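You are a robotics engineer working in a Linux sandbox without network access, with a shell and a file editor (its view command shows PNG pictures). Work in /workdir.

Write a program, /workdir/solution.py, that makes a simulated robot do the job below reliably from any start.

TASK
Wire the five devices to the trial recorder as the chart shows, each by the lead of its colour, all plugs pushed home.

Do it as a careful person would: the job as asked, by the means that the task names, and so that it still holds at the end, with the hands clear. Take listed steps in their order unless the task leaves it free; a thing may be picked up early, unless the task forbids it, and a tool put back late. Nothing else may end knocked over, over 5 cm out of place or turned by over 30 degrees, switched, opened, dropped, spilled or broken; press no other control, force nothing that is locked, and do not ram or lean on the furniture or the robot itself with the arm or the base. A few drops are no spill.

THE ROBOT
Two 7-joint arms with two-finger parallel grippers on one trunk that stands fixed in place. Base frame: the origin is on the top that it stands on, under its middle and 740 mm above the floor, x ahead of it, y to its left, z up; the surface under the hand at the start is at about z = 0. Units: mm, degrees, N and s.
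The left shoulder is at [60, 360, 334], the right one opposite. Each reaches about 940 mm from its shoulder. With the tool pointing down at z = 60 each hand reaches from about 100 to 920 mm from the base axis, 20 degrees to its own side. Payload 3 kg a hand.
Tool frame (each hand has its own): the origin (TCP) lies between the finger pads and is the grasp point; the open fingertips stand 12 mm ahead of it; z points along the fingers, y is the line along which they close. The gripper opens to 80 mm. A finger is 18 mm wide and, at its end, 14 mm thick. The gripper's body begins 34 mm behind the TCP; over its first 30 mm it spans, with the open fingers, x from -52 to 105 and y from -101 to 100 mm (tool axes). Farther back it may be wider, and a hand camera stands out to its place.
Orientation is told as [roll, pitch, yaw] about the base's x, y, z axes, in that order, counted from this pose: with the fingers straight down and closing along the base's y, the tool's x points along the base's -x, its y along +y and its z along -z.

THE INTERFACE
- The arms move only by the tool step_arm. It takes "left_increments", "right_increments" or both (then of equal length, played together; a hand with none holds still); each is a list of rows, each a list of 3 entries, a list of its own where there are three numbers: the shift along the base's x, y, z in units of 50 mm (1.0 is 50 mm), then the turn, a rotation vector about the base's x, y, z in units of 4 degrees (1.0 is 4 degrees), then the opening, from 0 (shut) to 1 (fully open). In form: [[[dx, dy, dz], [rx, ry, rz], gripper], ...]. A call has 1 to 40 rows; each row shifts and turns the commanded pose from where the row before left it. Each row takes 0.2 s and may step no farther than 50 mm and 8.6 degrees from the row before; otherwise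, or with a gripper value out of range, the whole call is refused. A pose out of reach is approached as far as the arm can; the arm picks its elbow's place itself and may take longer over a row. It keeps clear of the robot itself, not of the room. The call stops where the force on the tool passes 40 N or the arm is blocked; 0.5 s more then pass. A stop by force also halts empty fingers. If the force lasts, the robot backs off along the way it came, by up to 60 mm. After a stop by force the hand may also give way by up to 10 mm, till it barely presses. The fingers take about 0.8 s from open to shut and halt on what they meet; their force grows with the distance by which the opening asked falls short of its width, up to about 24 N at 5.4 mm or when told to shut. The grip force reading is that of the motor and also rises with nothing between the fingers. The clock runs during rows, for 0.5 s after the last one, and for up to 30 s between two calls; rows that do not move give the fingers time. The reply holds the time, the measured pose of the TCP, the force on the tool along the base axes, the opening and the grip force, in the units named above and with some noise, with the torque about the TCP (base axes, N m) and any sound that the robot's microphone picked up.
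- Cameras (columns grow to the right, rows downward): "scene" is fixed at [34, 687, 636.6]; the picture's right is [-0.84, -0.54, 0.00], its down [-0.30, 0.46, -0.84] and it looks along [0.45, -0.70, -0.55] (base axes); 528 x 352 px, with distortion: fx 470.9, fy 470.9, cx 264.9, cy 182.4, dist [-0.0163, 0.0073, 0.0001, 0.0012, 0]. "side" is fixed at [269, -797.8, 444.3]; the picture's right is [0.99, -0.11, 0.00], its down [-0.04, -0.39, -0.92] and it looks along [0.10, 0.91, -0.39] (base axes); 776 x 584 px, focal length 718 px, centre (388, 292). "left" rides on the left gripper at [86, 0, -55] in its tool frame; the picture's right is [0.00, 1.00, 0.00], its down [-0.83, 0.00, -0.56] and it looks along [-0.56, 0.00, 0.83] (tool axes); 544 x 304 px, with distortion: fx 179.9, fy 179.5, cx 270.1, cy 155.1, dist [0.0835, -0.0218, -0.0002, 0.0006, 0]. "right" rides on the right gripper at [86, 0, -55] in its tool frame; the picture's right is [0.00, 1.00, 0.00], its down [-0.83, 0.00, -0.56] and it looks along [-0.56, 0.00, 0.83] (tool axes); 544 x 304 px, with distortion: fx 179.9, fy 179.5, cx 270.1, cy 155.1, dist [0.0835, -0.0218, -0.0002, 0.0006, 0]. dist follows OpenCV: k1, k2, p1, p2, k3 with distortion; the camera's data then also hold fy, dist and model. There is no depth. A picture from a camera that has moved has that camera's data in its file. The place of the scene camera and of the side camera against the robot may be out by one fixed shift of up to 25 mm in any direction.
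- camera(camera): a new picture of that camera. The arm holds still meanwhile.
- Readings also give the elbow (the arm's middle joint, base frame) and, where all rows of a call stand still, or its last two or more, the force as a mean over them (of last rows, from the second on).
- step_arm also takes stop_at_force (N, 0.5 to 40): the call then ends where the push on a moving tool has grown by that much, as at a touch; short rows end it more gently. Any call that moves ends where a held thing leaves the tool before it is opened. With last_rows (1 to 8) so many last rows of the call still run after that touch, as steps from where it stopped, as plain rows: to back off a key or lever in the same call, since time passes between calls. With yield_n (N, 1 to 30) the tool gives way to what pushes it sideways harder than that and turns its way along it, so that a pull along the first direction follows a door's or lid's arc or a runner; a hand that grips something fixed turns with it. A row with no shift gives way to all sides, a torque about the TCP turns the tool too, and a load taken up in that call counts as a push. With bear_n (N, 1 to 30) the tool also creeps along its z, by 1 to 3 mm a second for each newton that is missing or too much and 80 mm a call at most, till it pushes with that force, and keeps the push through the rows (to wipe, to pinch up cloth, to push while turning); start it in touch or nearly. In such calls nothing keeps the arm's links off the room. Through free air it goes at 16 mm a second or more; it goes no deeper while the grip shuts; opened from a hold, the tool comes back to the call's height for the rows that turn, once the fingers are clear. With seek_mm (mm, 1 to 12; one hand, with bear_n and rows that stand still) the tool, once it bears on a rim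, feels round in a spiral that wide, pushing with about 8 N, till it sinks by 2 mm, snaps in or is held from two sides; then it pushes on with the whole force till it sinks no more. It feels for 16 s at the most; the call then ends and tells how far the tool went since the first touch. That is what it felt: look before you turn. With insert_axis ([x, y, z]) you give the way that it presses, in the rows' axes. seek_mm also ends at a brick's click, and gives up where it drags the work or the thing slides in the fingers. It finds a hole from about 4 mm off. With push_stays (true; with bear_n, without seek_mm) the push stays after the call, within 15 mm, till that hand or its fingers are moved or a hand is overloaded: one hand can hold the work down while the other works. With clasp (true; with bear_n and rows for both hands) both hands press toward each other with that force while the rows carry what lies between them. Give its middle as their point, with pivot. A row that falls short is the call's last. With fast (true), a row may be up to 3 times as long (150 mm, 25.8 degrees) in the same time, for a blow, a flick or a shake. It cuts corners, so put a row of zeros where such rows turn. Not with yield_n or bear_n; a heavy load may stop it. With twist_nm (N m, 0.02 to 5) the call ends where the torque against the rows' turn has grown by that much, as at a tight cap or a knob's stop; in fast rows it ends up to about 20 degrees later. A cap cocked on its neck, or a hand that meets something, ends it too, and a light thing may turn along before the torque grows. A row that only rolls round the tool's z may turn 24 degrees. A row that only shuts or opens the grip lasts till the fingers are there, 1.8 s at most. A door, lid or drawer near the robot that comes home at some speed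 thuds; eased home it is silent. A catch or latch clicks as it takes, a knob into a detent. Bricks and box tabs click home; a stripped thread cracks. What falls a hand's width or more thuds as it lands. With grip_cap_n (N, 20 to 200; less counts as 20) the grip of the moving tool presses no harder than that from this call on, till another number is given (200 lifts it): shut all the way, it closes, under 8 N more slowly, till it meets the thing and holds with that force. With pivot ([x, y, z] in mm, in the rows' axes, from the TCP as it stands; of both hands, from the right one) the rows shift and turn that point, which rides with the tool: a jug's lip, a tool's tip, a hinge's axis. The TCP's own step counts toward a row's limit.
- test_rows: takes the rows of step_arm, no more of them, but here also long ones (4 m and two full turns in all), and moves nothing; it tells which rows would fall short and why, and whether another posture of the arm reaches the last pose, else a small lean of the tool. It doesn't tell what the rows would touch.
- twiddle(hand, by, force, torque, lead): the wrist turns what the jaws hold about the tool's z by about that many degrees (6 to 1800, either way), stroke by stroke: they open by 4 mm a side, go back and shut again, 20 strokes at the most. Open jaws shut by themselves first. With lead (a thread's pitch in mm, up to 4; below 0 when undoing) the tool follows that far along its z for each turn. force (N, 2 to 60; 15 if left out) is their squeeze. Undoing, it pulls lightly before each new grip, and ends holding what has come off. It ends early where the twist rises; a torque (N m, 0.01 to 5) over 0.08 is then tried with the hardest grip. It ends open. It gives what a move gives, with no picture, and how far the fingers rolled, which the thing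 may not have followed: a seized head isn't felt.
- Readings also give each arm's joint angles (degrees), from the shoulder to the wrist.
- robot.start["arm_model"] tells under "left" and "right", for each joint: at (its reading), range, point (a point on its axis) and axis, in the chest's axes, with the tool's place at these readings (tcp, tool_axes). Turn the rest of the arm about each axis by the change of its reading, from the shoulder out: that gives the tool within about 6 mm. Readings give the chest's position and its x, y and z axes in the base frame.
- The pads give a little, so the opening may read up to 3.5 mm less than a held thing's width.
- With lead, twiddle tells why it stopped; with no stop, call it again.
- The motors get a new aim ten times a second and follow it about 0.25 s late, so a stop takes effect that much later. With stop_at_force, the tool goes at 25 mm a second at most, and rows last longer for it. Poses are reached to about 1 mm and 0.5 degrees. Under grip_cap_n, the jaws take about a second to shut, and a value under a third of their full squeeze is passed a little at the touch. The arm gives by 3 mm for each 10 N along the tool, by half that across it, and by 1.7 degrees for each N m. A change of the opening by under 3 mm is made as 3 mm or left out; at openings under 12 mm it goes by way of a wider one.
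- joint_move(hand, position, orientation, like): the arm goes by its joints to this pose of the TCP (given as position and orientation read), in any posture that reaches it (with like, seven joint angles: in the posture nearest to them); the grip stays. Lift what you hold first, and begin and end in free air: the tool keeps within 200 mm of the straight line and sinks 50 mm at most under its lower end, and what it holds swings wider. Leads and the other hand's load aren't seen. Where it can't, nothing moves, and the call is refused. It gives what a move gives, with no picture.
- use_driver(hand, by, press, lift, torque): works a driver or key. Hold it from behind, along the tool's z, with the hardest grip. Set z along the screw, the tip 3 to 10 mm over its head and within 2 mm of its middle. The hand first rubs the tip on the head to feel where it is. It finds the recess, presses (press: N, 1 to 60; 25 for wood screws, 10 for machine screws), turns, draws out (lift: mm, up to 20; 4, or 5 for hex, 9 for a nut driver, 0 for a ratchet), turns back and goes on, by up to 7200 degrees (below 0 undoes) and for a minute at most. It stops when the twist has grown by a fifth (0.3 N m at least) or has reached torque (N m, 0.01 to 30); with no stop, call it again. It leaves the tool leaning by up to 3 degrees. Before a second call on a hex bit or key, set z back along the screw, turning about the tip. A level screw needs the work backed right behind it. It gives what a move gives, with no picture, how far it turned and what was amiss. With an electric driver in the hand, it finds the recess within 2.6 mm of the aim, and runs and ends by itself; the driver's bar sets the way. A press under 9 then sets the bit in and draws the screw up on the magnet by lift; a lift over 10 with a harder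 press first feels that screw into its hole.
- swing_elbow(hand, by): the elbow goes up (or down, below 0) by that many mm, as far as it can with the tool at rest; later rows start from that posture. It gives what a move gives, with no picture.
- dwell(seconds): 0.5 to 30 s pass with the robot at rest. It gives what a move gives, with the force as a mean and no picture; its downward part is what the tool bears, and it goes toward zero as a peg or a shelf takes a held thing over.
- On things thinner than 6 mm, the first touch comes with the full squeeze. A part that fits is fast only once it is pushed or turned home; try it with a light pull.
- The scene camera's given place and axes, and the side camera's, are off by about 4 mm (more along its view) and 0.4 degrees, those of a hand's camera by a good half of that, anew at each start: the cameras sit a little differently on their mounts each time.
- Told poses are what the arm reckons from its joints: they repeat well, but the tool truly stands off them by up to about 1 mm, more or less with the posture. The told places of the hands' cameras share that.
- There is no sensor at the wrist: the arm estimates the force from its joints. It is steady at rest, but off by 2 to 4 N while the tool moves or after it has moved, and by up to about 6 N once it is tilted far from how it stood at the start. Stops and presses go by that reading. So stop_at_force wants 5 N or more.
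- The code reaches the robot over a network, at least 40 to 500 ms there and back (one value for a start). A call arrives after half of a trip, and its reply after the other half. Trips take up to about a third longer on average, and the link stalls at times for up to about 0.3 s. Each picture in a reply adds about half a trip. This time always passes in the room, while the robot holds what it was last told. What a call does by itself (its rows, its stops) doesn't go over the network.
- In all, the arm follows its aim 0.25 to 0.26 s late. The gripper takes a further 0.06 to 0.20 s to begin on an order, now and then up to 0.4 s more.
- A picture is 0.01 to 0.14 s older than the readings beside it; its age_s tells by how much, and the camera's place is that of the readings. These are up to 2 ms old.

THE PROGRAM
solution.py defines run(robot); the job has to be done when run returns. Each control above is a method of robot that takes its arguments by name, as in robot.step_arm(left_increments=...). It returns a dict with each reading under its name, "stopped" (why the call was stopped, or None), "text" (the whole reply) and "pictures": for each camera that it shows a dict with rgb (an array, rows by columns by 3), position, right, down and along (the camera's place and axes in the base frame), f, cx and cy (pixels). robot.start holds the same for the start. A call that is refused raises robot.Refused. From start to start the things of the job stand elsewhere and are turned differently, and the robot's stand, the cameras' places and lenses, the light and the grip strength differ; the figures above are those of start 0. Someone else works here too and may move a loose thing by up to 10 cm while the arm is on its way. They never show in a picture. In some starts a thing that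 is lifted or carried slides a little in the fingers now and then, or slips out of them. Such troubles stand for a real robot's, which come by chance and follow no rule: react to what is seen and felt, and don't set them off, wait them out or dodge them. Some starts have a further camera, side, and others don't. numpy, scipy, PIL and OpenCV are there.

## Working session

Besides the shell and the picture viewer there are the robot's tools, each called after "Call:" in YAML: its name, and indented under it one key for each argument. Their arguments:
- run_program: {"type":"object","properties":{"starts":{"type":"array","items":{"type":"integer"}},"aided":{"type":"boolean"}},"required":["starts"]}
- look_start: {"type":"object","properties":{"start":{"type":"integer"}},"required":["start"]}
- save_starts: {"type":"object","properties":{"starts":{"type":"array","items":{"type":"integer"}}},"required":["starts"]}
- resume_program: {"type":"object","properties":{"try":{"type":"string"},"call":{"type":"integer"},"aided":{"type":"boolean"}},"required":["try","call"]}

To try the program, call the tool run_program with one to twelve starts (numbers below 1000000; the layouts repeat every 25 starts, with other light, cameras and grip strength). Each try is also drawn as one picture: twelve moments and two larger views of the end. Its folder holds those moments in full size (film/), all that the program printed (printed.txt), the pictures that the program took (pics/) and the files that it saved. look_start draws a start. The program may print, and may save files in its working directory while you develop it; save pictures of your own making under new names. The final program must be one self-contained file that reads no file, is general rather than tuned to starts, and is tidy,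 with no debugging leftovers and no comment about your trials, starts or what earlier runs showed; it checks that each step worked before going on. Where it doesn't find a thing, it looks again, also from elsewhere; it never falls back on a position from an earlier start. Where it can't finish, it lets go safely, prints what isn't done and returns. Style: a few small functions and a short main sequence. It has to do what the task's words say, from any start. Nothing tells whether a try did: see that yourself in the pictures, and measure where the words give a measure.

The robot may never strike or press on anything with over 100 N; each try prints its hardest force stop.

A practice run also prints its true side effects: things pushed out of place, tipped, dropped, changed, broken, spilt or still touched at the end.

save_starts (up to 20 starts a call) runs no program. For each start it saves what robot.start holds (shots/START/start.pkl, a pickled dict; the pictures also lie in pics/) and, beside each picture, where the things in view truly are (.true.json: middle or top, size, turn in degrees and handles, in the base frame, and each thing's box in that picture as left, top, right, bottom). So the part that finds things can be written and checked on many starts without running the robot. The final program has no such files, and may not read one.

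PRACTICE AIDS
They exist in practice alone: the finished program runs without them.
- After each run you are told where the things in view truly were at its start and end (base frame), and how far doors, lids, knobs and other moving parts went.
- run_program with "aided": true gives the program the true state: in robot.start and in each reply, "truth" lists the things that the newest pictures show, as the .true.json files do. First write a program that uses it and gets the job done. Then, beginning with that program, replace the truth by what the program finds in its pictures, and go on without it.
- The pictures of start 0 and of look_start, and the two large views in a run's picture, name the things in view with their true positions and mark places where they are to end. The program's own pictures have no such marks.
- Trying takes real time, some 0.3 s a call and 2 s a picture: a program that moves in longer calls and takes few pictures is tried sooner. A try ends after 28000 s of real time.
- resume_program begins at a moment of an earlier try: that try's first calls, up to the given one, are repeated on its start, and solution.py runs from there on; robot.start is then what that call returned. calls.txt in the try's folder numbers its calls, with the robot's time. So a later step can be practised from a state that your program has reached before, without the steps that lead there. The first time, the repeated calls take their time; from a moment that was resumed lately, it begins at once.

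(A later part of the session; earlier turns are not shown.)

Call:
run_program:
  starts: [206,218,231,243,256,268,103,128,107,108,145,164]

```text
start 206: the program ran to its end; ended at 1308 s after 603 calls; force stops 0; side effects: none; picture: runs/049_start206/film.png
truly, at the start (base frame, mm): green lead middle [186.0, 42.0, 3.0]; green plug middle [320.0, 55.0, 8.0], turned -95.0 degrees; green plug middle [315.0, 7.0, 8.0], turned -95.0 degrees; blue lead middle [349.0, 118.0, 3.0]; blue plug middle [451.0, 191.0, 7.0], turned -65.0 degrees; blue plug middle [471.0, 147.0, 7.0], turned -65.0 degrees; orange lead middle [311.0, 34.0, 5.0]; orange plug middle [432.0, 12.0, 7.0], turned -113.0 degrees; orange plug middle [413.0, -32.0, 7.0], turned -113.0 degrees; red lead middle [194.0, -212.0, 6.0]; red plug middle [327.0, -212.0, 8.0], turned -100.0 degrees; red plug middle [315.0, -272.0, 7.0], turned -115.0 degrees; black lead middle [268.0, -182.0, 3.0]; black plug middle [363.0, -106.0, 6.0], turned -67.0 degrees; black plug middle [391.0, -150.0, 6.0], turned -65.0 degrees; wiring chart middle [726.0, 17.0, 173.0], turned -89.0 degrees
truly, at the end (base frame, mm): green lead middle [407.0, 202.0, 23.0]; green plug middle [504.0, 355.0, 35.0], turned -90.0 degrees; green plug middle [504.0, 48.0, 35.0], turned -90.0 degrees; blue lead middle [396.0, 138.0, 18.0]; blue plug middle [495.0, 270.0, 35.0], turned -90.0 degrees; blue plug middle [495.0, 0.0, 35.0], turned -91.0 degrees; orange lead middle [376.0, 139.0, 15.0]; orange plug middle [495.0, 185.0, 35.0], turned -90.0 degrees; orange plug middle [496.0, 96.0, 35.0], turned -90.0 degrees; red lead middle [375.0, -146.0, 14.0]; red plug middle [504.0, -96.0, 35.0], turned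 -90.0 degrees; red plug middle [504.0, -195.0, 35.0], turned -90.0 degrees; black lead middle [394.0, -178.0, 21.0]; black plug middle [493.0, -48.0, 35.0], turned -90.0 degrees; black plug middle [493.0, -309.0, 35.0], turned -92.0 degrees; wiring chart middle [726.0, 17.0, 173.0], turned -89.0 degrees
cycles 19 calls 508 real 2091

start 218: the program ran to its end; ended at 3777 s after 1838 calls; force stops 7, the hardest at 50 N; side effects: none; picture: runs/049_start218/film.png
truly, at the start (base frame, mm): green lead middle [281.0, 179.0, 4.0]; green plug middle [413.0, 201.0, 7.0], turned -91.0 degrees; green plug middle [411.0, 153.0, 7.0], turned -93.0 degrees; blue lead middle [362.0, 282.0, 3.0]; blue plug middle [463.0, 357.0, 7.0], turned -65.0 degrees; blue plug middle [483.0, 314.0, 7.0], turned -64.0 degrees; orange lead middle [344.0, 103.0, 4.0]; orange plug middle [463.0, 63.0, 7.0], turned -115.0 degrees; orange plug middle [440.0, 21.0, 7.0], turned -121.0 degrees; red lead middle [288.0, -208.0, 4.0]; red plug middle [408.0, -264.0, 8.0], turned -128.0 degrees; red plug middle [382.0, -305.0, 8.0], turned -125.0 degrees; black lead middle [329.0, -229.0, 3.0]; black plug middle [420.0, -147.0, 6.0], turned -60.0 degrees; black plug middle [446.0, -189.0, 6.0], turned -60.0 degrees; wiring chart middle [733.0, 0.0, 173.0], turned -90.0 degrees
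truly, at the end (base frame, mm): green lead middle [407.0, 202.0, 22.0]; green plug middle [504.0, 355.0, 35.0], turned -90.0 degrees; green plug middle [504.0, 48.0, 35.0], turned -90.0 degrees; blue lead middle [444.0, 134.0, 28.0]; blue plug middle [495.0, 270.0, 35.0], turned -89.0 degrees; blue plug middle [495.0, 1.0, 35.0], turned -93.0 degrees; orange lead middle [375.0, 137.0, 15.0]; orange plug middle [495.0, 185.0, 35.0], turned -90.0 degrees; orange plug middle [495.0, 96.0, 35.0], turned -90.0 degrees; red lead middle [401.0, -170.0, 23.0]; red plug middle [504.0, -96.0, 35.0], turned -90.0 degrees; red plug middle [504.0, -195.0, 35.0], turned -90.0 degrees; black lead middle [332.0, -134.0, 19.0]; black plug middle [287.0, 23.0, 11.0], turned -39.0 degrees; black plug middle [461.0, -225.0, 14.0], turned -46.0 degrees
Not done: the black plug is not home in the recorder's SCREEN socket.
Not done: the black plug is not home in the device's SCREEN socket.
cycles 87 calls 1496 real 5523

start 231: the program ran to its end; ended at 980 s after 405 calls; force stops 0; side effects: none; picture: runs/049_start231/film.png
truly, at the start (base frame, mm): green lead middle [186.0, 42.0, 3.0]; green plug middle [320.0, 55.0, 8.0], turned -95.0 degrees; green plug middle [315.0, 7.0, 8.0], turned -95.0 degrees; blue lead middle [349.0, 118.0, 3.0]; blue plug middle [451.0, 191.0, 7.0], turned -65.0 degrees; blue plug middle [471.0, 147.0, 7.0], turned -65.0 degrees; orange lead middle [311.0, 34.0, 5.0]; orange plug middle [432.0, 12.0, 7.0], turned -113.0 degrees; orange plug middle [413.0, -32.0, 7.0], turned -113.0 degrees; red lead middle [194.0, -212.0, 6.0]; red plug middle [327.0, -212.0, 8.0], turned -100.0 degrees; red plug middle [315.0, -272.0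, 7.0], turned -115.0 degrees; black lead middle [268.0, -182.0, 3.0]; black plug middle [363.0, -106.0, 6.0], turned -67.0 degrees; black plug middle [391.0, -150.0, 6.0], turned -65.0 degrees; wiring chart middle [726.0, 17.0, 173.0], turned -89.0 degrees
truly, at the end (base frame, mm): green lead middle [409.0, 200.0, 23.0]; green plug middle [504.0, 355.0, 35.0], turned -90.0 degrees; green plug middle [504.0, 48.0, 35.0], turned -90.0 degrees; blue lead middle [396.0, 135.0, 18.0]; blue plug middle [495.0, 270.0, 35.0], turned -90.0 degrees; blue plug middle [496.0, 0.0, 35.0], turned -90.0 degrees; orange lead middle [376.0, 146.0, 15.0]; orange plug middle [496.0, 185.0, 35.0], turned -90.0 degrees; orange plug middle [496.0, 96.0, 35.0], turned -90.0 degrees; red lead middle [375.0, -142.0, 17.0]; red plug middle [504.0, -96.0, 35.0], turned -91.0 degrees; red plug middle [504.0, -195.0, 35.0], turned -90.0 degrees; black lead middle [414.0, -169.0, 20.0]; black plug middle [493.0, -48.0, 35.0], turned -90.0 degrees; black plug middle [494.0, -310.0, 35.0], turned -90.0 degrees; wiring chart middle [726.0, 17.0, 173.0], turned -89.0 degrees
cycles 14 calls 351 real 1651

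start 243: the program ran to its end; ended at 993 s after 449 calls; force stops 0; side effects: none; picture: runs/049_start243/film.png
truly, at the start (base frame, mm): green lead middle [281.0, 179.0, 4.0]; green plug middle [413.0, 201.0, 7.0], turned -91.0 degrees; green plug middle [411.0, 153.0, 7.0], turned -93.0 degrees; blue lead middle [362.0, 282.0, 3.0]; blue plug middle [463.0, 357.0, 7.0], turned -65.0 degrees; blue plug middle [483.0, 314.0, 7.0], turned -64.0 degrees; orange lead middle [344.0, 103.0, 4.0]; orange plug middle [463.0, 63.0, 7.0], turned -115.0 degrees; orange plug middle [440.0, 21.0, 7.0], turned -121.0 degrees; red lead middle [288.0, -208.0, 4.0]; red plug middle [408.0, -264.0, 8.0], turned -128.0 degrees; red plug middle [382.0, -305.0, 8.0], turned -125.0 degrees; black lead middle [329.0, -229.0, 3.0]; black plug middle [420.0, -147.0, 6.0], turned -60.0 degrees; black plug middle [446.0, -189.0, 6.0], turned -60.0 degrees; wiring chart middle [733.0, 0.0, 173.0], turned -90.0 degrees
truly, at the end (base frame, mm): green lead middle [409.0, 203.0, 20.0]; green plug middle [504.0, 355.0, 35.0], turned -90.0 degrees; green plug middle [504.0, 48.0, 35.0], turned -90.0 degrees; blue lead middle [395.0, 135.0, 20.0]; blue plug middle [495.0, 270.0, 35.0], turned -90.0 degrees; blue plug middle [496.0, 0.0, 35.0], turned -90.0 degrees; orange lead middle [375.0, 140.0, 14.0]; orange plug middle [495.0, 185.0, 35.0], turned -90.0 degrees; orange plug middle [496.0, 96.0, 35.0], turned -90.0 degrees; red lead middle [375.0, -142.0, 16.0]; red plug middle [504.0, -96.0, 35.0], turned -90.0 degrees; red plug middle [504.0, -195.0, 35.0], turned -91.0 degrees; black lead middle [395.0, -179.0, 19.0]; black plug middle [493.0, -48.0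, 35.0], turned -90.0 degrees; black plug middle [493.0, -310.0, 35.0], turned -90.0 degrees; wiring chart middle [733.0, 0.0, 173.0], turned -90.0 degrees
cycles 17 calls 383 real 1545

start 256: the program ran to its end; ended at 1042 s after 440 calls; force stops 0; side effects: none; picture: runs/049_start256/film.png
truly, at the start (base frame, mm): green lead middle [186.0, 42.0, 3.0]; green plug middle [320.0, 55.0, 8.0], turned -95.0 degrees; green plug middle [315.0, 7.0, 8.0], turned -95.0 degrees; blue lead middle [349.0, 118.0, 3.0]; blue plug middle [451.0, 191.0, 7.0], turned -65.0 degrees; blue plug middle [471.0, 147.0, 7.0], turned -65.0 degrees; orange lead middle [311.0, 34.0, 5.0]; orange plug middle [432.0, 12.0, 7.0], turned -113.0 degrees; orange plug middle [413.0, -32.0, 7.0], turned -113.0 degrees; red lead middle [194.0, -212.0, 6.0]; red plug middle [327.0, -212.0, 8.0], turned -100.0 degrees; red plug middle [315.0, -272.0, 7.0], turned -115.0 degrees; black lead middle [268.0, -182.0, 3.0]; black plug middle [363.0, -106.0, 6.0], turned -67.0 degrees; black plug middle [391.0, -150.0, 6.0], turned -65.0 degrees; wiring chart middle [726.0, 17.0, 173.0], turned -89.0 degrees
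truly, at the end (base frame, mm): green lead middle [408.0, 200.0, 22.0]; green plug middle [504.0, 355.0, 35.0], turned -90.0 degrees; green plug middle [504.0, 48.0, 35.0], turned -90.0 degrees; blue lead middle [396.0, 135.0, 18.0]; blue plug middle [496.0, 270.0, 35.0], turned -90.0 degrees; blue plug middle [495.0, 0.0, 35.0], turned -90.0 degrees; orange lead middle [376.0, 145.0, 15.0]; orange plug middle [495.0, 185.0, 35.0], turned -90.0 degrees; orange plug middle [495.0, 96.0, 35.0], turned -90.0 degrees; red lead middle [375.0, -138.0, 16.0]; red plug middle [504.0, -96.0, 35.0], turned -90.0 degrees; red plug middle [504.0, -195.0, 35.0], turned -91.0 degrees; black lead middle [395.0, -179.0, 19.0]; black plug middle [493.0, -48.0, 35.0], turned -90.0 degrees; black plug middle [493.0, -310.0, 35.0], turned -90.0 degrees; wiring chart middle [726.0, 17.0, 173.0], turned -89.0 degrees
cycles 16 calls 382 real 1734

start 268: the program ran to its end; ended at 1170 s after 514 calls; force stops 0; side effects: none; picture: runs/049_start268/film.png
truly, at the start (base frame, mm): green lead middle [281.0, 179.0, 4.0]; green plug middle [413.0, 201.0, 7.0], turned -91.0 degrees; green plug middle [411.0, 153.0, 7.0], turned -93.0 degrees; blue lead middle [362.0, 282.0, 3.0]; blue plug middle [463.0, 357.0, 7.0], turned -65.0 degrees; blue plug middle [483.0, 314.0, 7.0], turned -64.0 degrees; orange lead middle [344.0, 103.0, 4.0]; orange plug middle [463.0, 63.0, 7.0], turned -115.0 degrees; orange plug middle [440.0, 21.0, 7.0], turned -121.0 degrees; red lead middle [288.0, -208.0, 4.0]; red plug middle [408.0, -264.0, 8.0], turned -128.0 degrees; red plug middle [382.0, -305.0, 8.0], turned -125.0 degrees; black lead middle [329.0, -229.0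, 3.0]; black plug middle [420.0, -147.0, 6.0], turned -60.0 degrees; black plug middle [446.0, -189.0, 6.0], turned -60.0 degrees; wiring chart middle [733.0, 0.0, 173.0], turned -90.0 degrees
truly, at the end (base frame, mm): green lead middle [408.0, 202.0, 22.0]; green plug middle [504.0, 355.0, 35.0], turned -90.0 degrees; green plug middle [504.0, 48.0, 35.0], turned -90.0 degrees; blue lead middle [443.0, 134.0, 27.0]; blue plug middle [495.0, 270.0, 35.0], turned -90.0 degrees; blue plug middle [495.0, 0.0, 35.0], turned -91.0 degrees; orange lead middle [375.0, 142.0, 15.0]; orange plug middle [495.0, 185.0, 35.0], turned -90.0 degrees; orange plug middle [495.0, 96.0, 34.0], turned -90.0 degrees; red lead middle [376.0, -137.0, 15.0]; red plug middle [504.0, -96.0, 35.0], turned -90.0 degrees; red plug middle [504.0, -195.0, 35.0], turned -90.0 degrees; black lead middle [395.0, -178.0, 18.0]; black plug middle [493.0, -48.0, 35.0], turned -90.0 degrees; black plug middle [493.0, -310.0, 35.0], turned -91.0 degrees; wiring chart middle [733.0, 0.0, 173.0], turned -90.0 degrees
cycles 22 calls 432 real 1934

start 103: the program ran to its end; ended at 1052 s after 415 calls; force stops 0; side effects: none; picture: runs/049_start103/film.png
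truly, at the start (base frame, mm): green lead middle [302.0, 149.0, 3.0]; green plug middle [430.0, 114.0, 8.0], turned -115.0 degrees; green plug middle [411.0, 71.0, 8.0], turned -115.0 degrees; blue lead middle [203.0, 192.0, 4.0]; blue plug middle [319.0, 250.0, 7.0], turned -74.0 degrees; blue plug middle [325.0, 199.0, 7.0], turned -73.0 degrees; orange lead middle [328.0, -55.0, 3.0]; orange plug middle [434.0, 8.0, 7.0], turned -66.0 degrees; orange plug middle [453.0, -36.0, 7.0], turned -67.0 degrees; red lead middle [322.0, -211.0, 3.0]; red plug middle [452.0, -176.0, 8.0], turned -86.0 degrees; red plug middle [455.0, -224.0, 8.0], turned -86.0 degrees; black lead middle [237.0, -163.0, 3.0]; black plug middle [339.0, -93.0, 6.0], turned -66.0 degrees; black plug middle [358.0, -137.0, 6.0], turned -68.0 degrees; wiring chart middle [735.0, 73.0, 173.0], turned -91.0 degrees
truly, at the end (base frame, mm): green lead middle [408.0, 201.0, 16.0]; green plug middle [504.0, 355.0, 35.0], turned -90.0 degrees; green plug middle [504.0, 48.0, 35.0], turned -90.0 degrees; blue lead middle [399.0, 134.0, 22.0]; blue plug middle [495.0, 270.0, 35.0], turned -90.0 degrees; blue plug middle [495.0, 0.0, 35.0], turned -90.0 degrees; orange lead middle [375.0, 145.0, 16.0]; orange plug middle [495.0, 185.0, 35.0], turned -90.0 degrees; orange plug middle [496.0, 96.0, 35.0], turned -90.0 degrees; red lead middle [375.0, -142.0, 16.0]; red plug middle [504.0, -96.0, 35.0], turned -90.0 degrees; red plug middle [504.0, -195.0, 35.0], turned -91.0 degrees; black lead middle [394.0, -179.0, 21.0]; black plug middle [493.0, -48.0, 35.0], turned -90.0 degrees; black plug middle [494.0, -310.0, 35.0], turned -90.0 degrees; wiring chart middle [735.0, 73.0, 173.0], turned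 -91.0 degrees
cycles 15 calls 363 real 1549

start 128: the program ran to its end; ended at 977 s after 421 calls; force stops 0; side effects: none; picture: runs/049_start128/film.png
truly, at the start (base frame, mm): green lead middle [302.0, 149.0, 3.0]; green plug middle [430.0, 114.0, 8.0], turned -115.0 degrees; green plug middle [411.0, 71.0, 8.0], turned -115.0 degrees; blue lead middle [203.0, 192.0, 4.0]; blue plug middle [319.0, 250.0, 7.0], turned -74.0 degrees; blue plug middle [325.0, 199.0, 7.0], turned -73.0 degrees; orange lead middle [328.0, -55.0, 3.0]; orange plug middle [434.0, 8.0, 7.0], turned -66.0 degrees; orange plug middle [453.0, -36.0, 7.0], turned -67.0 degrees; red lead middle [322.0, -211.0, 3.0]; red plug middle [452.0, -176.0, 8.0], turned -86.0 degrees; red plug middle [455.0, -224.0, 8.0], turned -86.0 degrees; black lead middle [237.0, -163.0, 3.0]; black plug middle [339.0, -93.0, 6.0], turned -66.0 degrees; black plug middle [358.0, -137.0, 6.0], turned -68.0 degrees; wiring chart middle [735.0, 73.0, 173.0], turned -91.0 degrees
truly, at the end (base frame, mm): green lead middle [408.0, 201.0, 16.0]; green plug middle [504.0, 355.0, 35.0], turned -90.0 degrees; green plug middle [504.0, 48.0, 35.0], turned -90.0 degrees; blue lead middle [395.0, 135.0, 21.0]; blue plug middle [495.0, 270.0, 35.0], turned -90.0 degrees; blue plug middle [496.0, 0.0, 35.0], turned -90.0 degrees; orange lead middle [375.0, 147.0, 16.0]; orange plug middle [496.0, 185.0, 35.0], turned -90.0 degrees; orange plug middle [495.0, 96.0, 35.0], turned -90.0 degrees; red lead middle [375.0, -142.0, 15.0]; red plug middle [504.0, -96.0, 35.0], turned -89.0 degrees; red plug middle [504.0, -195.0, 35.0], turned -90.0 degrees; black lead middle [394.0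, -179.0, 21.0]; black plug middle [493.0, -48.0, 35.0], turned -90.0 degrees; black plug middle [494.0, -310.0, 35.0], turned -90.0 degrees; wiring chart middle [735.0, 73.0, 173.0], turned -91.0 degrees
cycles 16 calls 362 real 1549

start 107: the program ran to its end; ended at 1036 s after 408 calls; force stops 0; side effects: none; picture: runs/049_start107/film.png
truly, at the start (base frame, mm): green lead middle [261.0, 107.0, 3.0]; green plug middle [383.0, 163.0, 8.0], turned -76.0 degrees; green plug middle [394.0, 116.0, 8.0], turned -76.0 degrees; blue lead middle [338.0, 194.0, 3.0]; blue plug middle [440.0, 266.0, 7.0], turned -66.0 degrees; blue plug middle [460.0, 223.0, 7.0], turned -66.0 degrees; orange lead middle [255.0, -26.0, 3.0]; orange plug middle [378.0, -1.0, 7.0], turned -89.0 degrees; orange plug middle [379.0, -49.0, 7.0], turned -89.0 degrees; red lead middle [261.0, -292.0, 3.0]; red plug middle [390.0, -257.0, 8.0], turned -85.0 degrees; red plug middle [394.0, -305.0, 8.0], turned -85.0 degrees; black lead middle [320.0, -216.0, 3.0]; black plug middle [431.0, -162.0, 6.0], turned -74.0 degrees; black plug middle [444.0, -208.0, 6.0], turned -74.0 degrees; wiring chart middle [732.0, 52.0, 173.0], turned -88.0 degrees
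truly, at the end (base frame, mm): green lead middle [407.0, 197.0, 20.0]; green plug middle [504.0, 355.0, 35.0], turned -90.0 degrees; green plug middle [504.0, 48.0, 35.0], turned -91.0 degrees; blue lead middle [404.0, 143.0, 18.0]; blue plug middle [495.0, 270.0, 35.0], turned -89.0 degrees; blue plug middle [495.0, 0.0, 35.0], turned -90.0 degrees; orange lead middle [374.0, 141.0, 17.0]; orange plug middle [495.0, 185.0, 35.0], turned -90.0 degrees; orange plug middle [495.0, 96.0, 35.0], turned -90.0 degrees; red lead middle [374.0, -145.0, 17.0]; red plug middle [504.0, -96.0, 35.0], turned -90.0 degrees; red plug middle [504.0, -195.0, 35.0], turned -90.0 degrees; black lead middle [394.0, -179.0, 17.0]; black plug middle [493.0, -48.0, 35.0], turned -89.0 degrees; black plug middle [493.0, -310.0, 35.0], turned -91.0 degrees; wiring chart middle [732.0, 52.0, 173.0], turned -88.0 degrees
cycles 15 calls 351 real 1560

start 108: the program ran to its end; ended at 1034 s after 448 calls; force stops 0; side effects: none; picture: runs/049_start108/film.png
truly, at the start (base frame, mm): green lead middle [220.0, 155.0, 3.0]; green plug middle [352.0, 141.0, 8.0], turned -105.0 degrees; green plug middle [340.0, 96.0, 8.0], turned -105.0 degrees; blue lead middle [252.0, 213.0, 4.0]; blue plug middle [342.0, 301.0, 7.0], turned -57.0 degrees; blue plug middle [368.0, 261.0, 7.0], turned -57.0 degrees; orange lead middle [348.0, 52.0, 3.0]; orange plug middle [473.0, 55.0, 7.0], turned -100.0 degrees; orange plug middle [465.0, 8.0, 7.0], turned -100.0 degrees; red lead middle [245.0, -357.0, 3.0]; red plug middle [335.0, -258.0, 8.0], turned -53.0 degrees; red plug middle [364.0, -296.0, 8.0], turned -53.0 degrees; black lead middle [265.0, -95.0, 3.0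]; black plug middle [388.0, -78.0, 6.0], turned -93.0 degrees; black plug middle [385.0, -126.0, 6.0], turned -94.0 degrees; wiring chart middle [727.0, 93.0, 173.0], turned -91.0 degrees
truly, at the end (base frame, mm): green lead middle [407.0, 202.0, 40.0]; green plug middle [504.0, 355.0, 35.0], turned -90.0 degrees; green plug middle [504.0, 48.0, 35.0], turned -91.0 degrees; blue lead middle [397.0, 134.0, 28.0]; blue plug middle [495.0, 270.0, 35.0], turned -90.0 degrees; blue plug middle [496.0, 0.0, 35.0], turned -90.0 degrees; orange lead middle [399.0, 165.0, 27.0]; orange plug middle [496.0, 185.0, 35.0], turned -90.0 degrees; orange plug middle [496.0, 96.0, 35.0], turned -90.0 degrees; red lead middle [375.0, -144.0, 17.0]; red plug middle [504.0, -96.0, 35.0], turned -90.0 degrees; red plug middle [504.0, -195.0, 35.0], turned -90.0 degrees; black lead middle [395.0, -178.0, 17.0]; black plug middle [493.0, -48.0, 35.0], turned -90.0 degrees; black plug middle [494.0, -310.0, 35.0], turned -90.0 degrees; wiring chart middle [727.0, 93.0, 173.0], turned -91.0 degrees
cycles 17 calls 385 real 1767

start 145: the program ran to its end; ended at 1268 s after 513 calls; force stops 1, the hardest at 40 N; side effects: none; picture: runs/049_start145/film.png
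truly, at the start (base frame, mm): green lead middle [309.0, 170.0, 3.0]; green plug middle [442.0, 165.0, 8.0], turned -103.0 degrees; green plug middle [432.0, 118.0, 8.0], turned -103.0 degrees; blue lead middle [268.0, 357.0, 3.0]; blue plug middle [384.0, 308.0, 7.0], turned -124.0 degrees; blue plug middle [357.0, 268.0, 7.0], turned -124.0 degrees; orange lead middle [251.0, 41.0, 4.0]; orange plug middle [377.0, 52.0, 7.0], turned -96.0 degrees; orange plug middle [369.0, -2.0, 7.0], turned -99.0 degrees; red lead middle [224.0, -202.0, 3.0]; red plug middle [354.0, -234.0, 8.0], turned -114.0 degrees; red plug middle [335.0, -278.0, 8.0], turned -114.0 degrees; black lead middle [366.0, -7.0, 3.0]; black plug middle [481.0, -54.0, 6.0], turned -124.0 degrees; black plug middle [452.0, -93.0, 6.0], turned -122.0 degrees; wiring chart middle [736.0, 32.0, 173.0], turned -88.0 degrees
truly, at the end (base frame, mm): green lead middle [411.0, 198.0, 22.0]; green plug middle [504.0, 355.0, 35.0], turned -90.0 degrees; green plug middle [504.0, 48.0, 35.0], turned -90.0 degrees; blue lead middle [400.0, 146.0, 18.0]; blue plug middle [496.0, 270.0, 35.0], turned -90.0 degrees; blue plug middle [495.0, 0.0, 35.0], turned -90.0 degrees; orange lead middle [380.0, 153.0, 12.0]; orange plug middle [495.0, 185.0, 35.0], turned -90.0 degrees; orange plug middle [496.0, 96.0, 35.0], turned -90.0 degrees; red lead middle [375.0, -144.0, 17.0]; red plug middle [504.0, -96.0, 35.0], turned -91.0 degrees; red plug middle [504.0, -195.0, 35.0], turned -90.0 degrees; black lead middle [395.0, -179.0, 17.0]; black plug middle [493.0, -48.0, 34.0], turned -90.0 degrees; black plug middle [494.0, -310.0, 35.0], turned -90.0 degrees; wiring chart middle [736.0, 32.0, 173.0], turned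 -88.0 degrees
cycles 21 calls 437 real 1934

start 164: the program ran to its end; ended at 1232 s after 523 calls; force stops 0; side effects: none; picture: runs/049_start164/film.png
truly, at the start (base frame, mm): green lead middle [311.0, 153.0, 3.0]; green plug middle [436.0, 201.0, 8.0], turned -79.0 degrees; green plug middle [444.0, 154.0, 8.0], turned -79.0 degrees; blue lead middle [310.0, 254.0, 3.0]; blue plug middle [403.0, 338.0, 7.0], turned -59.0 degrees; blue plug middle [428.0, 297.0, 7.0], turned -59.0 degrees; orange lead middle [343.0, -58.0, 3.0]; orange plug middle [454.0, -6.0, 7.0], turned -70.0 degrees; orange plug middle [470.0, -51.0, 7.0], turned -70.0 degrees; red lead middle [332.0, -245.0, 4.0]; red plug middle [458.0, -285.0, 7.0], turned -117.0 degrees; red plug middle [440.0, -327.0, 7.0], turned -122.0 degrees; black lead middle [282.0, -160.0, 3.0]; black plug middle [383.0, -88.0, 6.0], turned -65.0 degrees; black plug middle [401.0, -132.0, 6.0], turned -69.0 degrees; wiring chart middle [730.0, -77.0, 173.0], turned -90.0 degrees
truly, at the end (base frame, mm): green lead middle [408.0, 201.0, 16.0]; green plug middle [504.0, 355.0, 35.0], turned -89.0 degrees; green plug middle [504.0, 48.0, 35.0], turned -90.0 degrees; blue lead middle [396.0, 135.0, 19.0]; blue plug middle [496.0, 270.0, 35.0], turned -90.0 degrees; blue plug middle [496.0, 0.0, 35.0], turned -90.0 degrees; orange lead middle [376.0, 148.0, 15.0]; orange plug middle [495.0, 185.0, 35.0], turned -89.0 degrees; orange plug middle [496.0, 96.0, 35.0], turned -90.0 degrees; red lead middle [375.0, -143.0, 15.0]; red plug middle [504.0, -96.0, 35.0], turned -90.0 degrees; red plug middle [504.0, -195.0, 35.0], turned -91.0 degrees; black lead middle [395.0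, -182.0, 20.0]; black plug middle [494.0, -48.0, 35.0], turned -90.0 degrees; black plug middle [493.0, -310.0, 35.0], turned -90.0 degrees; wiring chart middle [730.0, -77.0, 173.0], turned -90.0 degrees
cycles 22 calls 442 real 1915
```

```bash
cd /workdir; python sm.py '049_start218' | head -60 | cut -c1-230; python sm.py '049_start206' '049_start231' '049_start243' '049_start256' '049_start268' | cut -c1-230
```

```text
== runs/049_start218
  ok: recSCREEN p11:red(397,-251)>(458,-240) devSCREEN p17:gre(403,201)>(410,220) p20:gre(400,152)>(410,148) devHEAT recHEAT
p29 h4/4 l blu (482,312) y23 s-12 l27 h16 c0 recCAM NOTAKE
  ok: devCAM
p35 h4/5 PdHEA
p37 h5/5 l blu (481,312) y24 s0 l6 h64 c164 ~recCAM w2.6 lay(422,332)
  ok: recCAM devSTOP
p46 h7/7 l red (469,-303) y-28 s0 l6 h164 c103 ~recSTOP back130 w5.4 !force(357,-204,17) NOTAKE
p48 h6/7 !force(462,-195,41) PdSTO
p50 h7/7 r red (466,-297) y-30 s12 l10 h26 c729 recSTOP back43 w13.7 POP !force(442,-96,132) ok
p53 h7/7 r gre (408,149) y1 s0 l6 h64 c0 ~recMIC back80 w2.4 !force(301,142,18) NOTAKE
p56 h7/7 r gre (378,148) y5 s0 l10 h26 c210 recMIC back47 w13.8 ok
p59 h8/8 r gre (388,206) y18 s0 l6 h54 c28 ~devMIC back14 w2.7 lay(366,244)
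p62 h8/8 l gre (349,264) y49 s0 l10 h16 c0 devMIC w13.8 !arm_w(351,263,57) NOTAKE
  ok: devMIC
p68 h9/9 r bla (462,-232) y-85 s-25 l6 h204 c421 ~devSCREEN back130 w0.0 NOTAKE
p70 h9/9 r bla (459,-235) y-90 s-25 l6 h204 c398 ~devSCREEN back130 w0.0 NOTAKE
p72 h9/9 r bla (459,-234) y-91 s-25 l6 h204 c394 ~devSCREEN back130 w0.0 NOTAKE
p74 h9/9 r bla (456,-232) y-93 s-25 l6 h214 c0 ~devSCREEN back130 w0.0 NOTAKE
p76 h9/9 r bla (457,-233) y-94 s-25 l6 h214 c159 ~devSCREEN back130 w0.0 NOTAKE
p78 h9/9 r bla (458,-232) y-94 s-25 l6 h214 c103 ~devSCREEN back129 w0.0 NOTAKE
p80 h9/9 r bla (458,-232) y-94 s-25 l6 h214 c131 ~devSCREEN back130 w0.0 NOTAKE
p82 h9/9 r bla (457,-233) y-95 s-25 l6 h214 c151 ~devSCREEN back130 w0.0 NOTAKE
p84 h9/9 r bla (458,-233) y-95 s-25 l6 h204 c278 ~devSCREEN back130 w0.0 NOTAKE
p86 h9/9 r bla (458,-233) y-94 s-25 l6 h214 c0 ~devSCREEN back130 !force(438,-104,13) w0.0 NOTAKE
p88 h9/9 r bla (458,-233) y-94 s-25 l6 h214 c139 ~devSCREEN back130 w0.0 NOTAKE
p90 h9/9 r bla (458,-233) y-94 s-25 l6 h214 c147 ~devSCREEN back130 w0.0 NOTAKE
p92 h9/9 r bla (458,-233) y-94 s-25 l6 h214 c13 ~devSCREEN back130 w0.0 NOTAKE
p94 h9/9 r bla (458,-233) y-94 s-25 l6 h214 c181 ~devSCREEN back130 w0.0 NOTAKE
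p96 h9/9 r bla (458,-234) y-94 s-25 l6 h214 c0 ~devSCREEN back130 w0.0 NOTAKE
p98 h9/9 r bla (459,-233) y-93 s-25 l6 h204 c250 ~devSCREEN back130 w0.0 NOTAKE
p100 h9/9 r bla (458,-233) y-95 s-25 l6 h214 c144 ~devSCREEN back129 w0.0 NOTAKE
p102 h9/9 r bla (458,-234) y-94 s-25 l6 h214 c186 ~devSCREEN back130 w0.0 NOTAKE
p104 h9/9 r bla (458,-234) y-94 s-25 l6 h214 c119 ~devSCREEN back130 w0.0 NOTAKE
p106 h9/9 r bla (458,-233) y-94 s-25 l6 h214 c176 ~devSCREEN back130 w0.0 NOTAKE
p108 h9/9 r bla (458,-234) y-94 s-25 l6 h214 c201 ~devSCREEN back130 w0.0 NOTAKE POP
p110 h8/8 r bla (452,-96) y3 s0 l27 h26 c144 recSCREEN back31 w20.0 !force(452,-47,105) !force(444,-27,92) !force(447,-9,81) ok
p114 h9/9 l bla (464,-126) y66 s0 l6 h134 c37 ~devSCREEN back96 w2.3 POP NOTAKE
p116 h8/8 r bla (248,-125) y118 s0 l10 h16 c0 devSCREEN back20 w20.1 ok
p119 h9/9 AIMFAIL r bla (414,-103) yaw74 hold16
p122 h9/9 AIMFAIL r bla (414,-103) yaw74 hold16
p125 h9/9 r bla (414,-101) y73 s0 l6 h64 c0 ~recSCREEN w0.0 NOTAKE
p128 h9/9 AIMFAIL r bla (422,-110) yaw-83 hold16
p131 h9/9 AIMFAIL r bla (422,-109) yaw-83 hold16
p134 h9/9 PdMIC PdCAM PdHEA PrHEA PrMIC PrCAM PrSTO PdSTO PdSCR
p136 h9/9 r bla (440,-86) y100 s-50 l6 h154 c692 ~recSCREEN back130 !force(443,-220,20) NOTAKE
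p139 h9/9 r bla (441,-87) y89 s-50 l6 h124 c834 ~recSCREEN back130 w7.5 NOTAKE
p141 h9/9 r bla (482,-104) y60 s-50 l6 h154 c219 ~recSCREEN back130 !force(430,-231,16) w0.0 NOTAKE
p143 h9/9 r bla (476,-100) y67 s-50 l6 h154 c264 ~recSCREEN back130 w0.0 NOTAKE
p145 h9/9 r bla (466,-97) y70 s-50 l6 h174 c0 ~recSCREEN back130 w2.5 !force(414,-366,18) NOTAKE
p147 h9/9 AIMFAIL l bla (406,-196) yaw-80 hold54 NORISE(392.3,-131.6,108.4) NORISE(386.5,-127.5,135.9) NORISE(402.8,-274.8,284.5) NORISE(394.4,-274.1,303.5) NOSURVEY (386.5,-127.5,135.9) (394.4,-274.1,303.5) NORISE(390.8,-125.1,13
p166 h9/9 r bla (408,-182) y104 s28 l10 h16 c638 recSCREEN w11.7 TIP lay(374,-104)
p170 h9/9 l bla (362,-145) y94 s-50 l6 h84 c0 ~recSCREEN back75 w0.0 NOTAKE
p174 h9/9 r bla (365,-147) y96 s0 l6 h84 c0 ~recSCREEN back72 w0.0 NOTAKE
p177 h9/9 r bla (367,-150) y87 s12 l10 h16 c600 recSCREEN back31 w3.2 NOTAKE
p180 h9/9 views4 found10 r bla (372,-125) y87 s0 l6 h104 c4 ~recSCREEN back90 w2.7 NOTAKE
p185 h9/9 r bla (375,-184) y100 s0 l6 h74 c0 ~recSCREEN back72 !force(384,-242,13) w0.0 NOTAKE
p190 h9/9 r bla (375,-190) y97 s-28 l10 h16 c610 recSCREEN back31 w8.0 NOTAKE
p193 h9/9 r bla (384,-162) y75 s0 l6 h84 c10 ~recSCREEN back80 w0.0 NOTAKE
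p196 h9/9 r bla (384,-168) y80 s0 l10 h16 c605 recSCREEN back31 w11.5 !force(385,-182,21) NOTAKE
== runs/049_start206
  ok: p8:ora(431,11)>(430,100) devCAM recCAM devHEAT
p20 h3/3 views6 found9 l ora (412,-32) y-27 s0 l10 h16 c0 recHEAT w16.2 ok
p27 h4/4 views4 found10 r bla (361,-105) y24 s0 l10 h16 c0 recSCREEN w20.0 ok
p32 h5/5 views4 found10 r red (344,-197) y-76 s0 l10 h16 c0 recSTOP w13.5 ok
p37 h6/6 views4 found10 l red (300,-220) y-88 s0 l16 h21 c0 devSTOP w13.5 ok
p42 h7/7 views6 found9 l gre (321,39) y-0 s0 l6 h64 c26 ~recMIC back58 w2.4 lay(262,8)
p49 h7/7 views6 found9 l gre (298,57) y-11 s0 l10 h16 c0 devMIC w13.5 ok
p56 h8/8 views6 found9 l gre (290,61) y-96 s0 l10 h21 c0 recMIC w13.5 ok
p63 h9/9 views6 found9 PdMIC PdCAM PdHEA PrHEA PrMIC w16.2 POP lay(418,-16) PULLOUT PrCAMFALSE w20.2 POP lay(370,-32) PULLOUT PrSCRFALSE !held_(465,-95,36) PrSTO !force(464,-194,39) w13.5 POP lay(418,-204) PULLOUT PdSTOFALSE
  ok: recCAM
p72 h7/7 r red (415,-212) y-9 s0 l16 h26 c49 devSTOP back43 w13.5 ok
  ok: recSCREEN
p78 h9/9 r bla (483,-133) y8 s0 l6 h64 c0 ~devSCREEN back49 w2.2 lay(418,-148)
  ok: p81:bla(426,-157)>(426,-136)~ devSCREEN*
p87 h10/10
== runs/049_start231
  ok: p8:ora(430,12)>(438,92) devCAM recCAM devHEAT
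p20 h3/3 views4 found10 l ora (412,-30) y-26 s0 l10 h16 c0 recHEAT w16.3 ok
  ok: recSCREEN recSTOP
p31 h6/6 r bla (482,-146) y4 s12 l22 h26 c0 devSCREEN back20 w20.1 ok
  ok: devSTOP
p37 h8/8 l gre (314,59) y-10 s0 l6 h64 c41 ~devMIC w2.7 lay(266,80)
  ok: recMIC
p43 h9/9 l gre (278,94) y15 s-28 l10 h16 c338 devMIC back16 w13.9 ok
p46 h10/10 PdMIC PdCAM PdHEA PrHEA PrMIC PrCAM PrSCR PrSTO PdSTO PdSCR
p48 h10/10
== runs/049_start243
  ok: recSCREEN recSTOP devSCREEN devSTOP p20:gre(402,201)>(410,220) p23:gre(400,153)>(410,148) devHEAT recHEAT recCAM p35:blu(443,312)>(422,280)~
p38 h7/7 l blu (425,267) y55 s-12 l22 h26 c0 devCAM w16.2 NOSNAP
p41 h7/8 SNAP PdCAM
  ok: recMIC
p46 h9/9 r gre (414,218) y17 s0 l6 h84 c124 ~devMIC back96 w2.3 NOTAKE
  ok: devMIC
p52 h10/10 PdMIC PdCAM PdHEA PrHEA PrMIC PrCAM PrSCR PrSTO PdSTO PdSCR
p54 h10/10
== runs/049_start256
  ok: p8:ora(429,12)>(442,88) devCAM recCAM devHEAT
p20 h3/3 views4 found10 l ora (411,-31) y-25 s0 l10 h16 c0 recHEAT w16.2 ok
  ok: recSCREEN recSTOP
p31 h6/6 r bla (474,-147) y7 s0 l22 h26 c0 devSCREEN back13 w20.0 NOTIN lay(422,-160)
  ok: p34:red(325,-254)>(318,-268) devSCREEN devSTOP
p43 h8/8 l gre (311,56) y-10 s0 l6 h64 c1 ~devMIC w2.3 lay(266,76)
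  ok: recMIC
p49 h9/9 l gre (279,92) y17 s0 l10 h21 c56 devMIC back20 w13.6 ok
p52 h10/10 PdMIC PdCAM PdHEA PrHEA PrMIC PrCAM PrSCR PrSTO PdSTO PdSCR
p54 h10/10
== runs/049_start268
p8 h0/0 r bla (419,-147) y31 s0 l10 h16 c0 recSCREEN back23 w20.2 ok
p11 h1/1 r red (397,-251) y-43 s0 l10 h16 c0 ~aside w13.9 !force(424,-360,21) lay(426,-360)
  ok: devSCREEN p17:gre(403,201)>(414,220) p20:gre(401,152)>(410,148) devHEAT recHEAT
p29 h4/4 l blu (482,312) y23 s-12 l27 h21 c0 recCAM NOTAKE
  ok: devCAM
p35 h5/5 l blu (481,312) y23 s0 l6 h64 c73 ~recCAM w3.1 lay(422,320)
  ok: recCAM
p41 h6/6 l red (384,-345) y-57 s0 l6 h64 c2 ~recSTOP w2.9 lay(322,-340)
  ok: recSTOP devSTOP
p50 h8/8 r gre (408,148) y-0 s0 l6 h64 c0 ~recMIC back80 w3.1 !force(301,145,18) NOTAKE
p53 h8/8 l gre (379,149) y3 s0 l10 h26 c143 recMIC back47 w13.9 !force(365,148,14) NOTAKE
p56 h8/8 l gre (378,149) y2 s0 l10 h26 c71 recMIC back44 w13.9 !force(364,148,14) NOTAKE
p59 h8/8 l gre (376,148) y1 s0 l10 h26 c22 recMIC back40 w13.9 ok
p62 h9/9 l gre (392,207) y17 s0 l6 h54 c2 ~devMIC back16 w2.9 lay(422,312)
  ok: devMIC
p68 h10/10 PdMIC PdCAM PdHEA PrHEA PrMIC PrCAM PrSCR PrSTO PdSTO PdSCR
p70 h10/10
```

```bash
cd /workdir && python sm.py '049_start1*' | cut -c1-230
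```

```text
== runs/049_start103
  ok: recMIC p11:blu(328,191)>(302,204) devMIC devHEAT recHEAT recSCREEN devSCREEN recSTOP devSTOP
p35 h8/8 r blu (316,249) y15 s0 l22 h26 c0 devCAM w16.3 NOSNAP
p38 h8/9 SNAP PdCAM
p40 h9/9 r blu (324,195) y0 s0 l6 h64 c0 ~recCAM back50 w3.0 lay(258,224)
  ok: recCAM
p46 h10/10 PdMIC PdCAM PdHEA PrHEA PrMIC PrCAM PrSCR PrSTO PdSTO PdSCR
p48 h10/10
== runs/049_start107
  ok: recMIC
p11 h1/1 l gre (376,166) y40 s0 l6 h54 c3 ~devMIC back52 w2.9 lay(346,116)
  ok: devCAM devMIC recCAM p23:red(382,-304)>(374,-320) p26:red(379,-257)>(330,-280) devSCREEN recSCREEN devHEAT recHEAT recSTOP devSTOP
p47 h10/10 PdMIC PdCAM PdHEA PrHEA PrMIC PrCAM PrSCR PrSTO PdSTO PdSCR
p49 h10/10
== runs/049_start108
  ok: p8:red(326,-264)>(306,-256) recSCREEN devSCREEN p17:blu(365,259)>(302,232) p20:ora(471,56)>(426,188) recMIC devHEAT recHEAT recSTOP devSTOP
p38 h7/7 r blu (293,268) y50 s0 l22 h26 c0 devCAM w16.1 !force(475,269,52) ok
p41 h8/8 r blu (323,237) y73 s0 l10 h16 c220 recCAM NOTAKE
p44 h8/8 r blu (320,237) y80 s0 l6 h54 c0 ~recCAM back41 w2.5 lay(314,204)
  ok: devMIC recCAM
p53 h10/10 PdMIC PdCAM PdHEA PrHEA PrMIC PrCAM PrSCR PrSTO PdSTO PdSCR
p55 h10/10
== runs/049_start128
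  ok: recMIC p11:blu(331,187)>(310,152) devMIC p17:blu(310,151)>(310,72) devHEAT
p23 h3/3 r blu (324,85) y-26 s0 l6 h114 c0 ~aside back74 w3.0 NOTAKE
  ok: p25:blu(266,121)>(254,84) recHEAT recSCREEN devSCREEN
p37 h6/6 r red (442,-177) y5 s0 l10 h16 c0 recSTOP back14 w13.7 ok
  ok: devSTOP recCAM devCAM
p49 h10/10 PdMIC PdCAM PdHEA PrHEA PrMIC PrCAM PrSCR PrSTO PdSTO PdSCR
p51 h10/10
== runs/049_start145
p8 h0/0 l red (345,-229) y-24 s0 l6 h64 c0 ~aside w2.3 lay(266,-200)
p11 h0/0 r bla (452,-91) y-31 s0 l22 h26 c0 devSCREEN back10 w20.0 ok
  ok: recHEAT recSCREEN recCAM devCAM
p26 h5/5 l ora (464,68) y-40 s25 l6 h144 c0 ~devHEAT back130 !force(342,83,13) w26.3 NOTAKE
  ok: devMIC recSTOP devSTOP
p37 h8/8 r ora (464,69) y-40 s25 l6 h144 c20 ~devHEAT back130 w2.9 NOTAKE
p39 h8/8 l ora (360,158) y18 s0 l6 h54 c0 ~devHEAT back43 w2.6 lay(314,112)
p42 h8/8 r ora (303,149) y62 s0 l16 h26 c0 devHEAT w16.0 NOSNAP
p45 h8/9 SNAP PdHEA
p47 h9/9 l gre (476,83) y-44 s25 l6 h64 c258 ~recMIC back83 w2.9 !force(373,147,17) lay(422,148)
p50 h8/9 PrHEA
p52 h9/9 l gre (437,107) y-18 s0 l6 h204 c0 ~recMIC back130 w2.9 NOTAKE
p54 h9/9 l gre (373,187) y-72 s0 l6 h114 c0 ~recMIC back97 w2.7 NOTAKE
p57 h9/9 r gre (341,241) y-74 s12 l10 h21 c0 recMIC back41 w13.7 ok
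p60 h10/10 PdMIC PdCAM PdHEA PrHEA PrMIC PrCAM PrSCR PrSTO PdSTO PdSCR
p62 h10/10
== runs/049_start164
  ok: p8:blu(426,295)>(438,244) p11:blu(401,336)>(422,392) p14:blu(437,244)>(362,324) recMIC devMIC p23:bla(399,-132)>(422,-228) devSCREEN p29:ora(468,-51)>(378,-44)
p32 h3/3 r red (447,-281) y-24 s0 l6 h64 c0 ~aside back16 w2.9 lay(422,-200)
  ok: recSTOP p38:bla(389,-91)>(318,-76)*
p41 h4/4 r red (418,-302) y-52 s0 l6 h64 c2 ~aside back49 w2.5 lay(402,-172)
p44 h4/4 l bla (336,-67) y38 s0 l6 h54 c0 ~recSCREEN back52 w2.7 lay(370,-140)
  ok: recSCREEN devSTOP devHEAT
p56 h6/7 PdSTO
  ok: recHEAT recCAM devCAM*
p67 h10/10 PdMIC PdCAM PdHEA PrHEA PrMIC PrCAM PrSCR PrSTO PdSTO PdSCR
p69 h10/10
```

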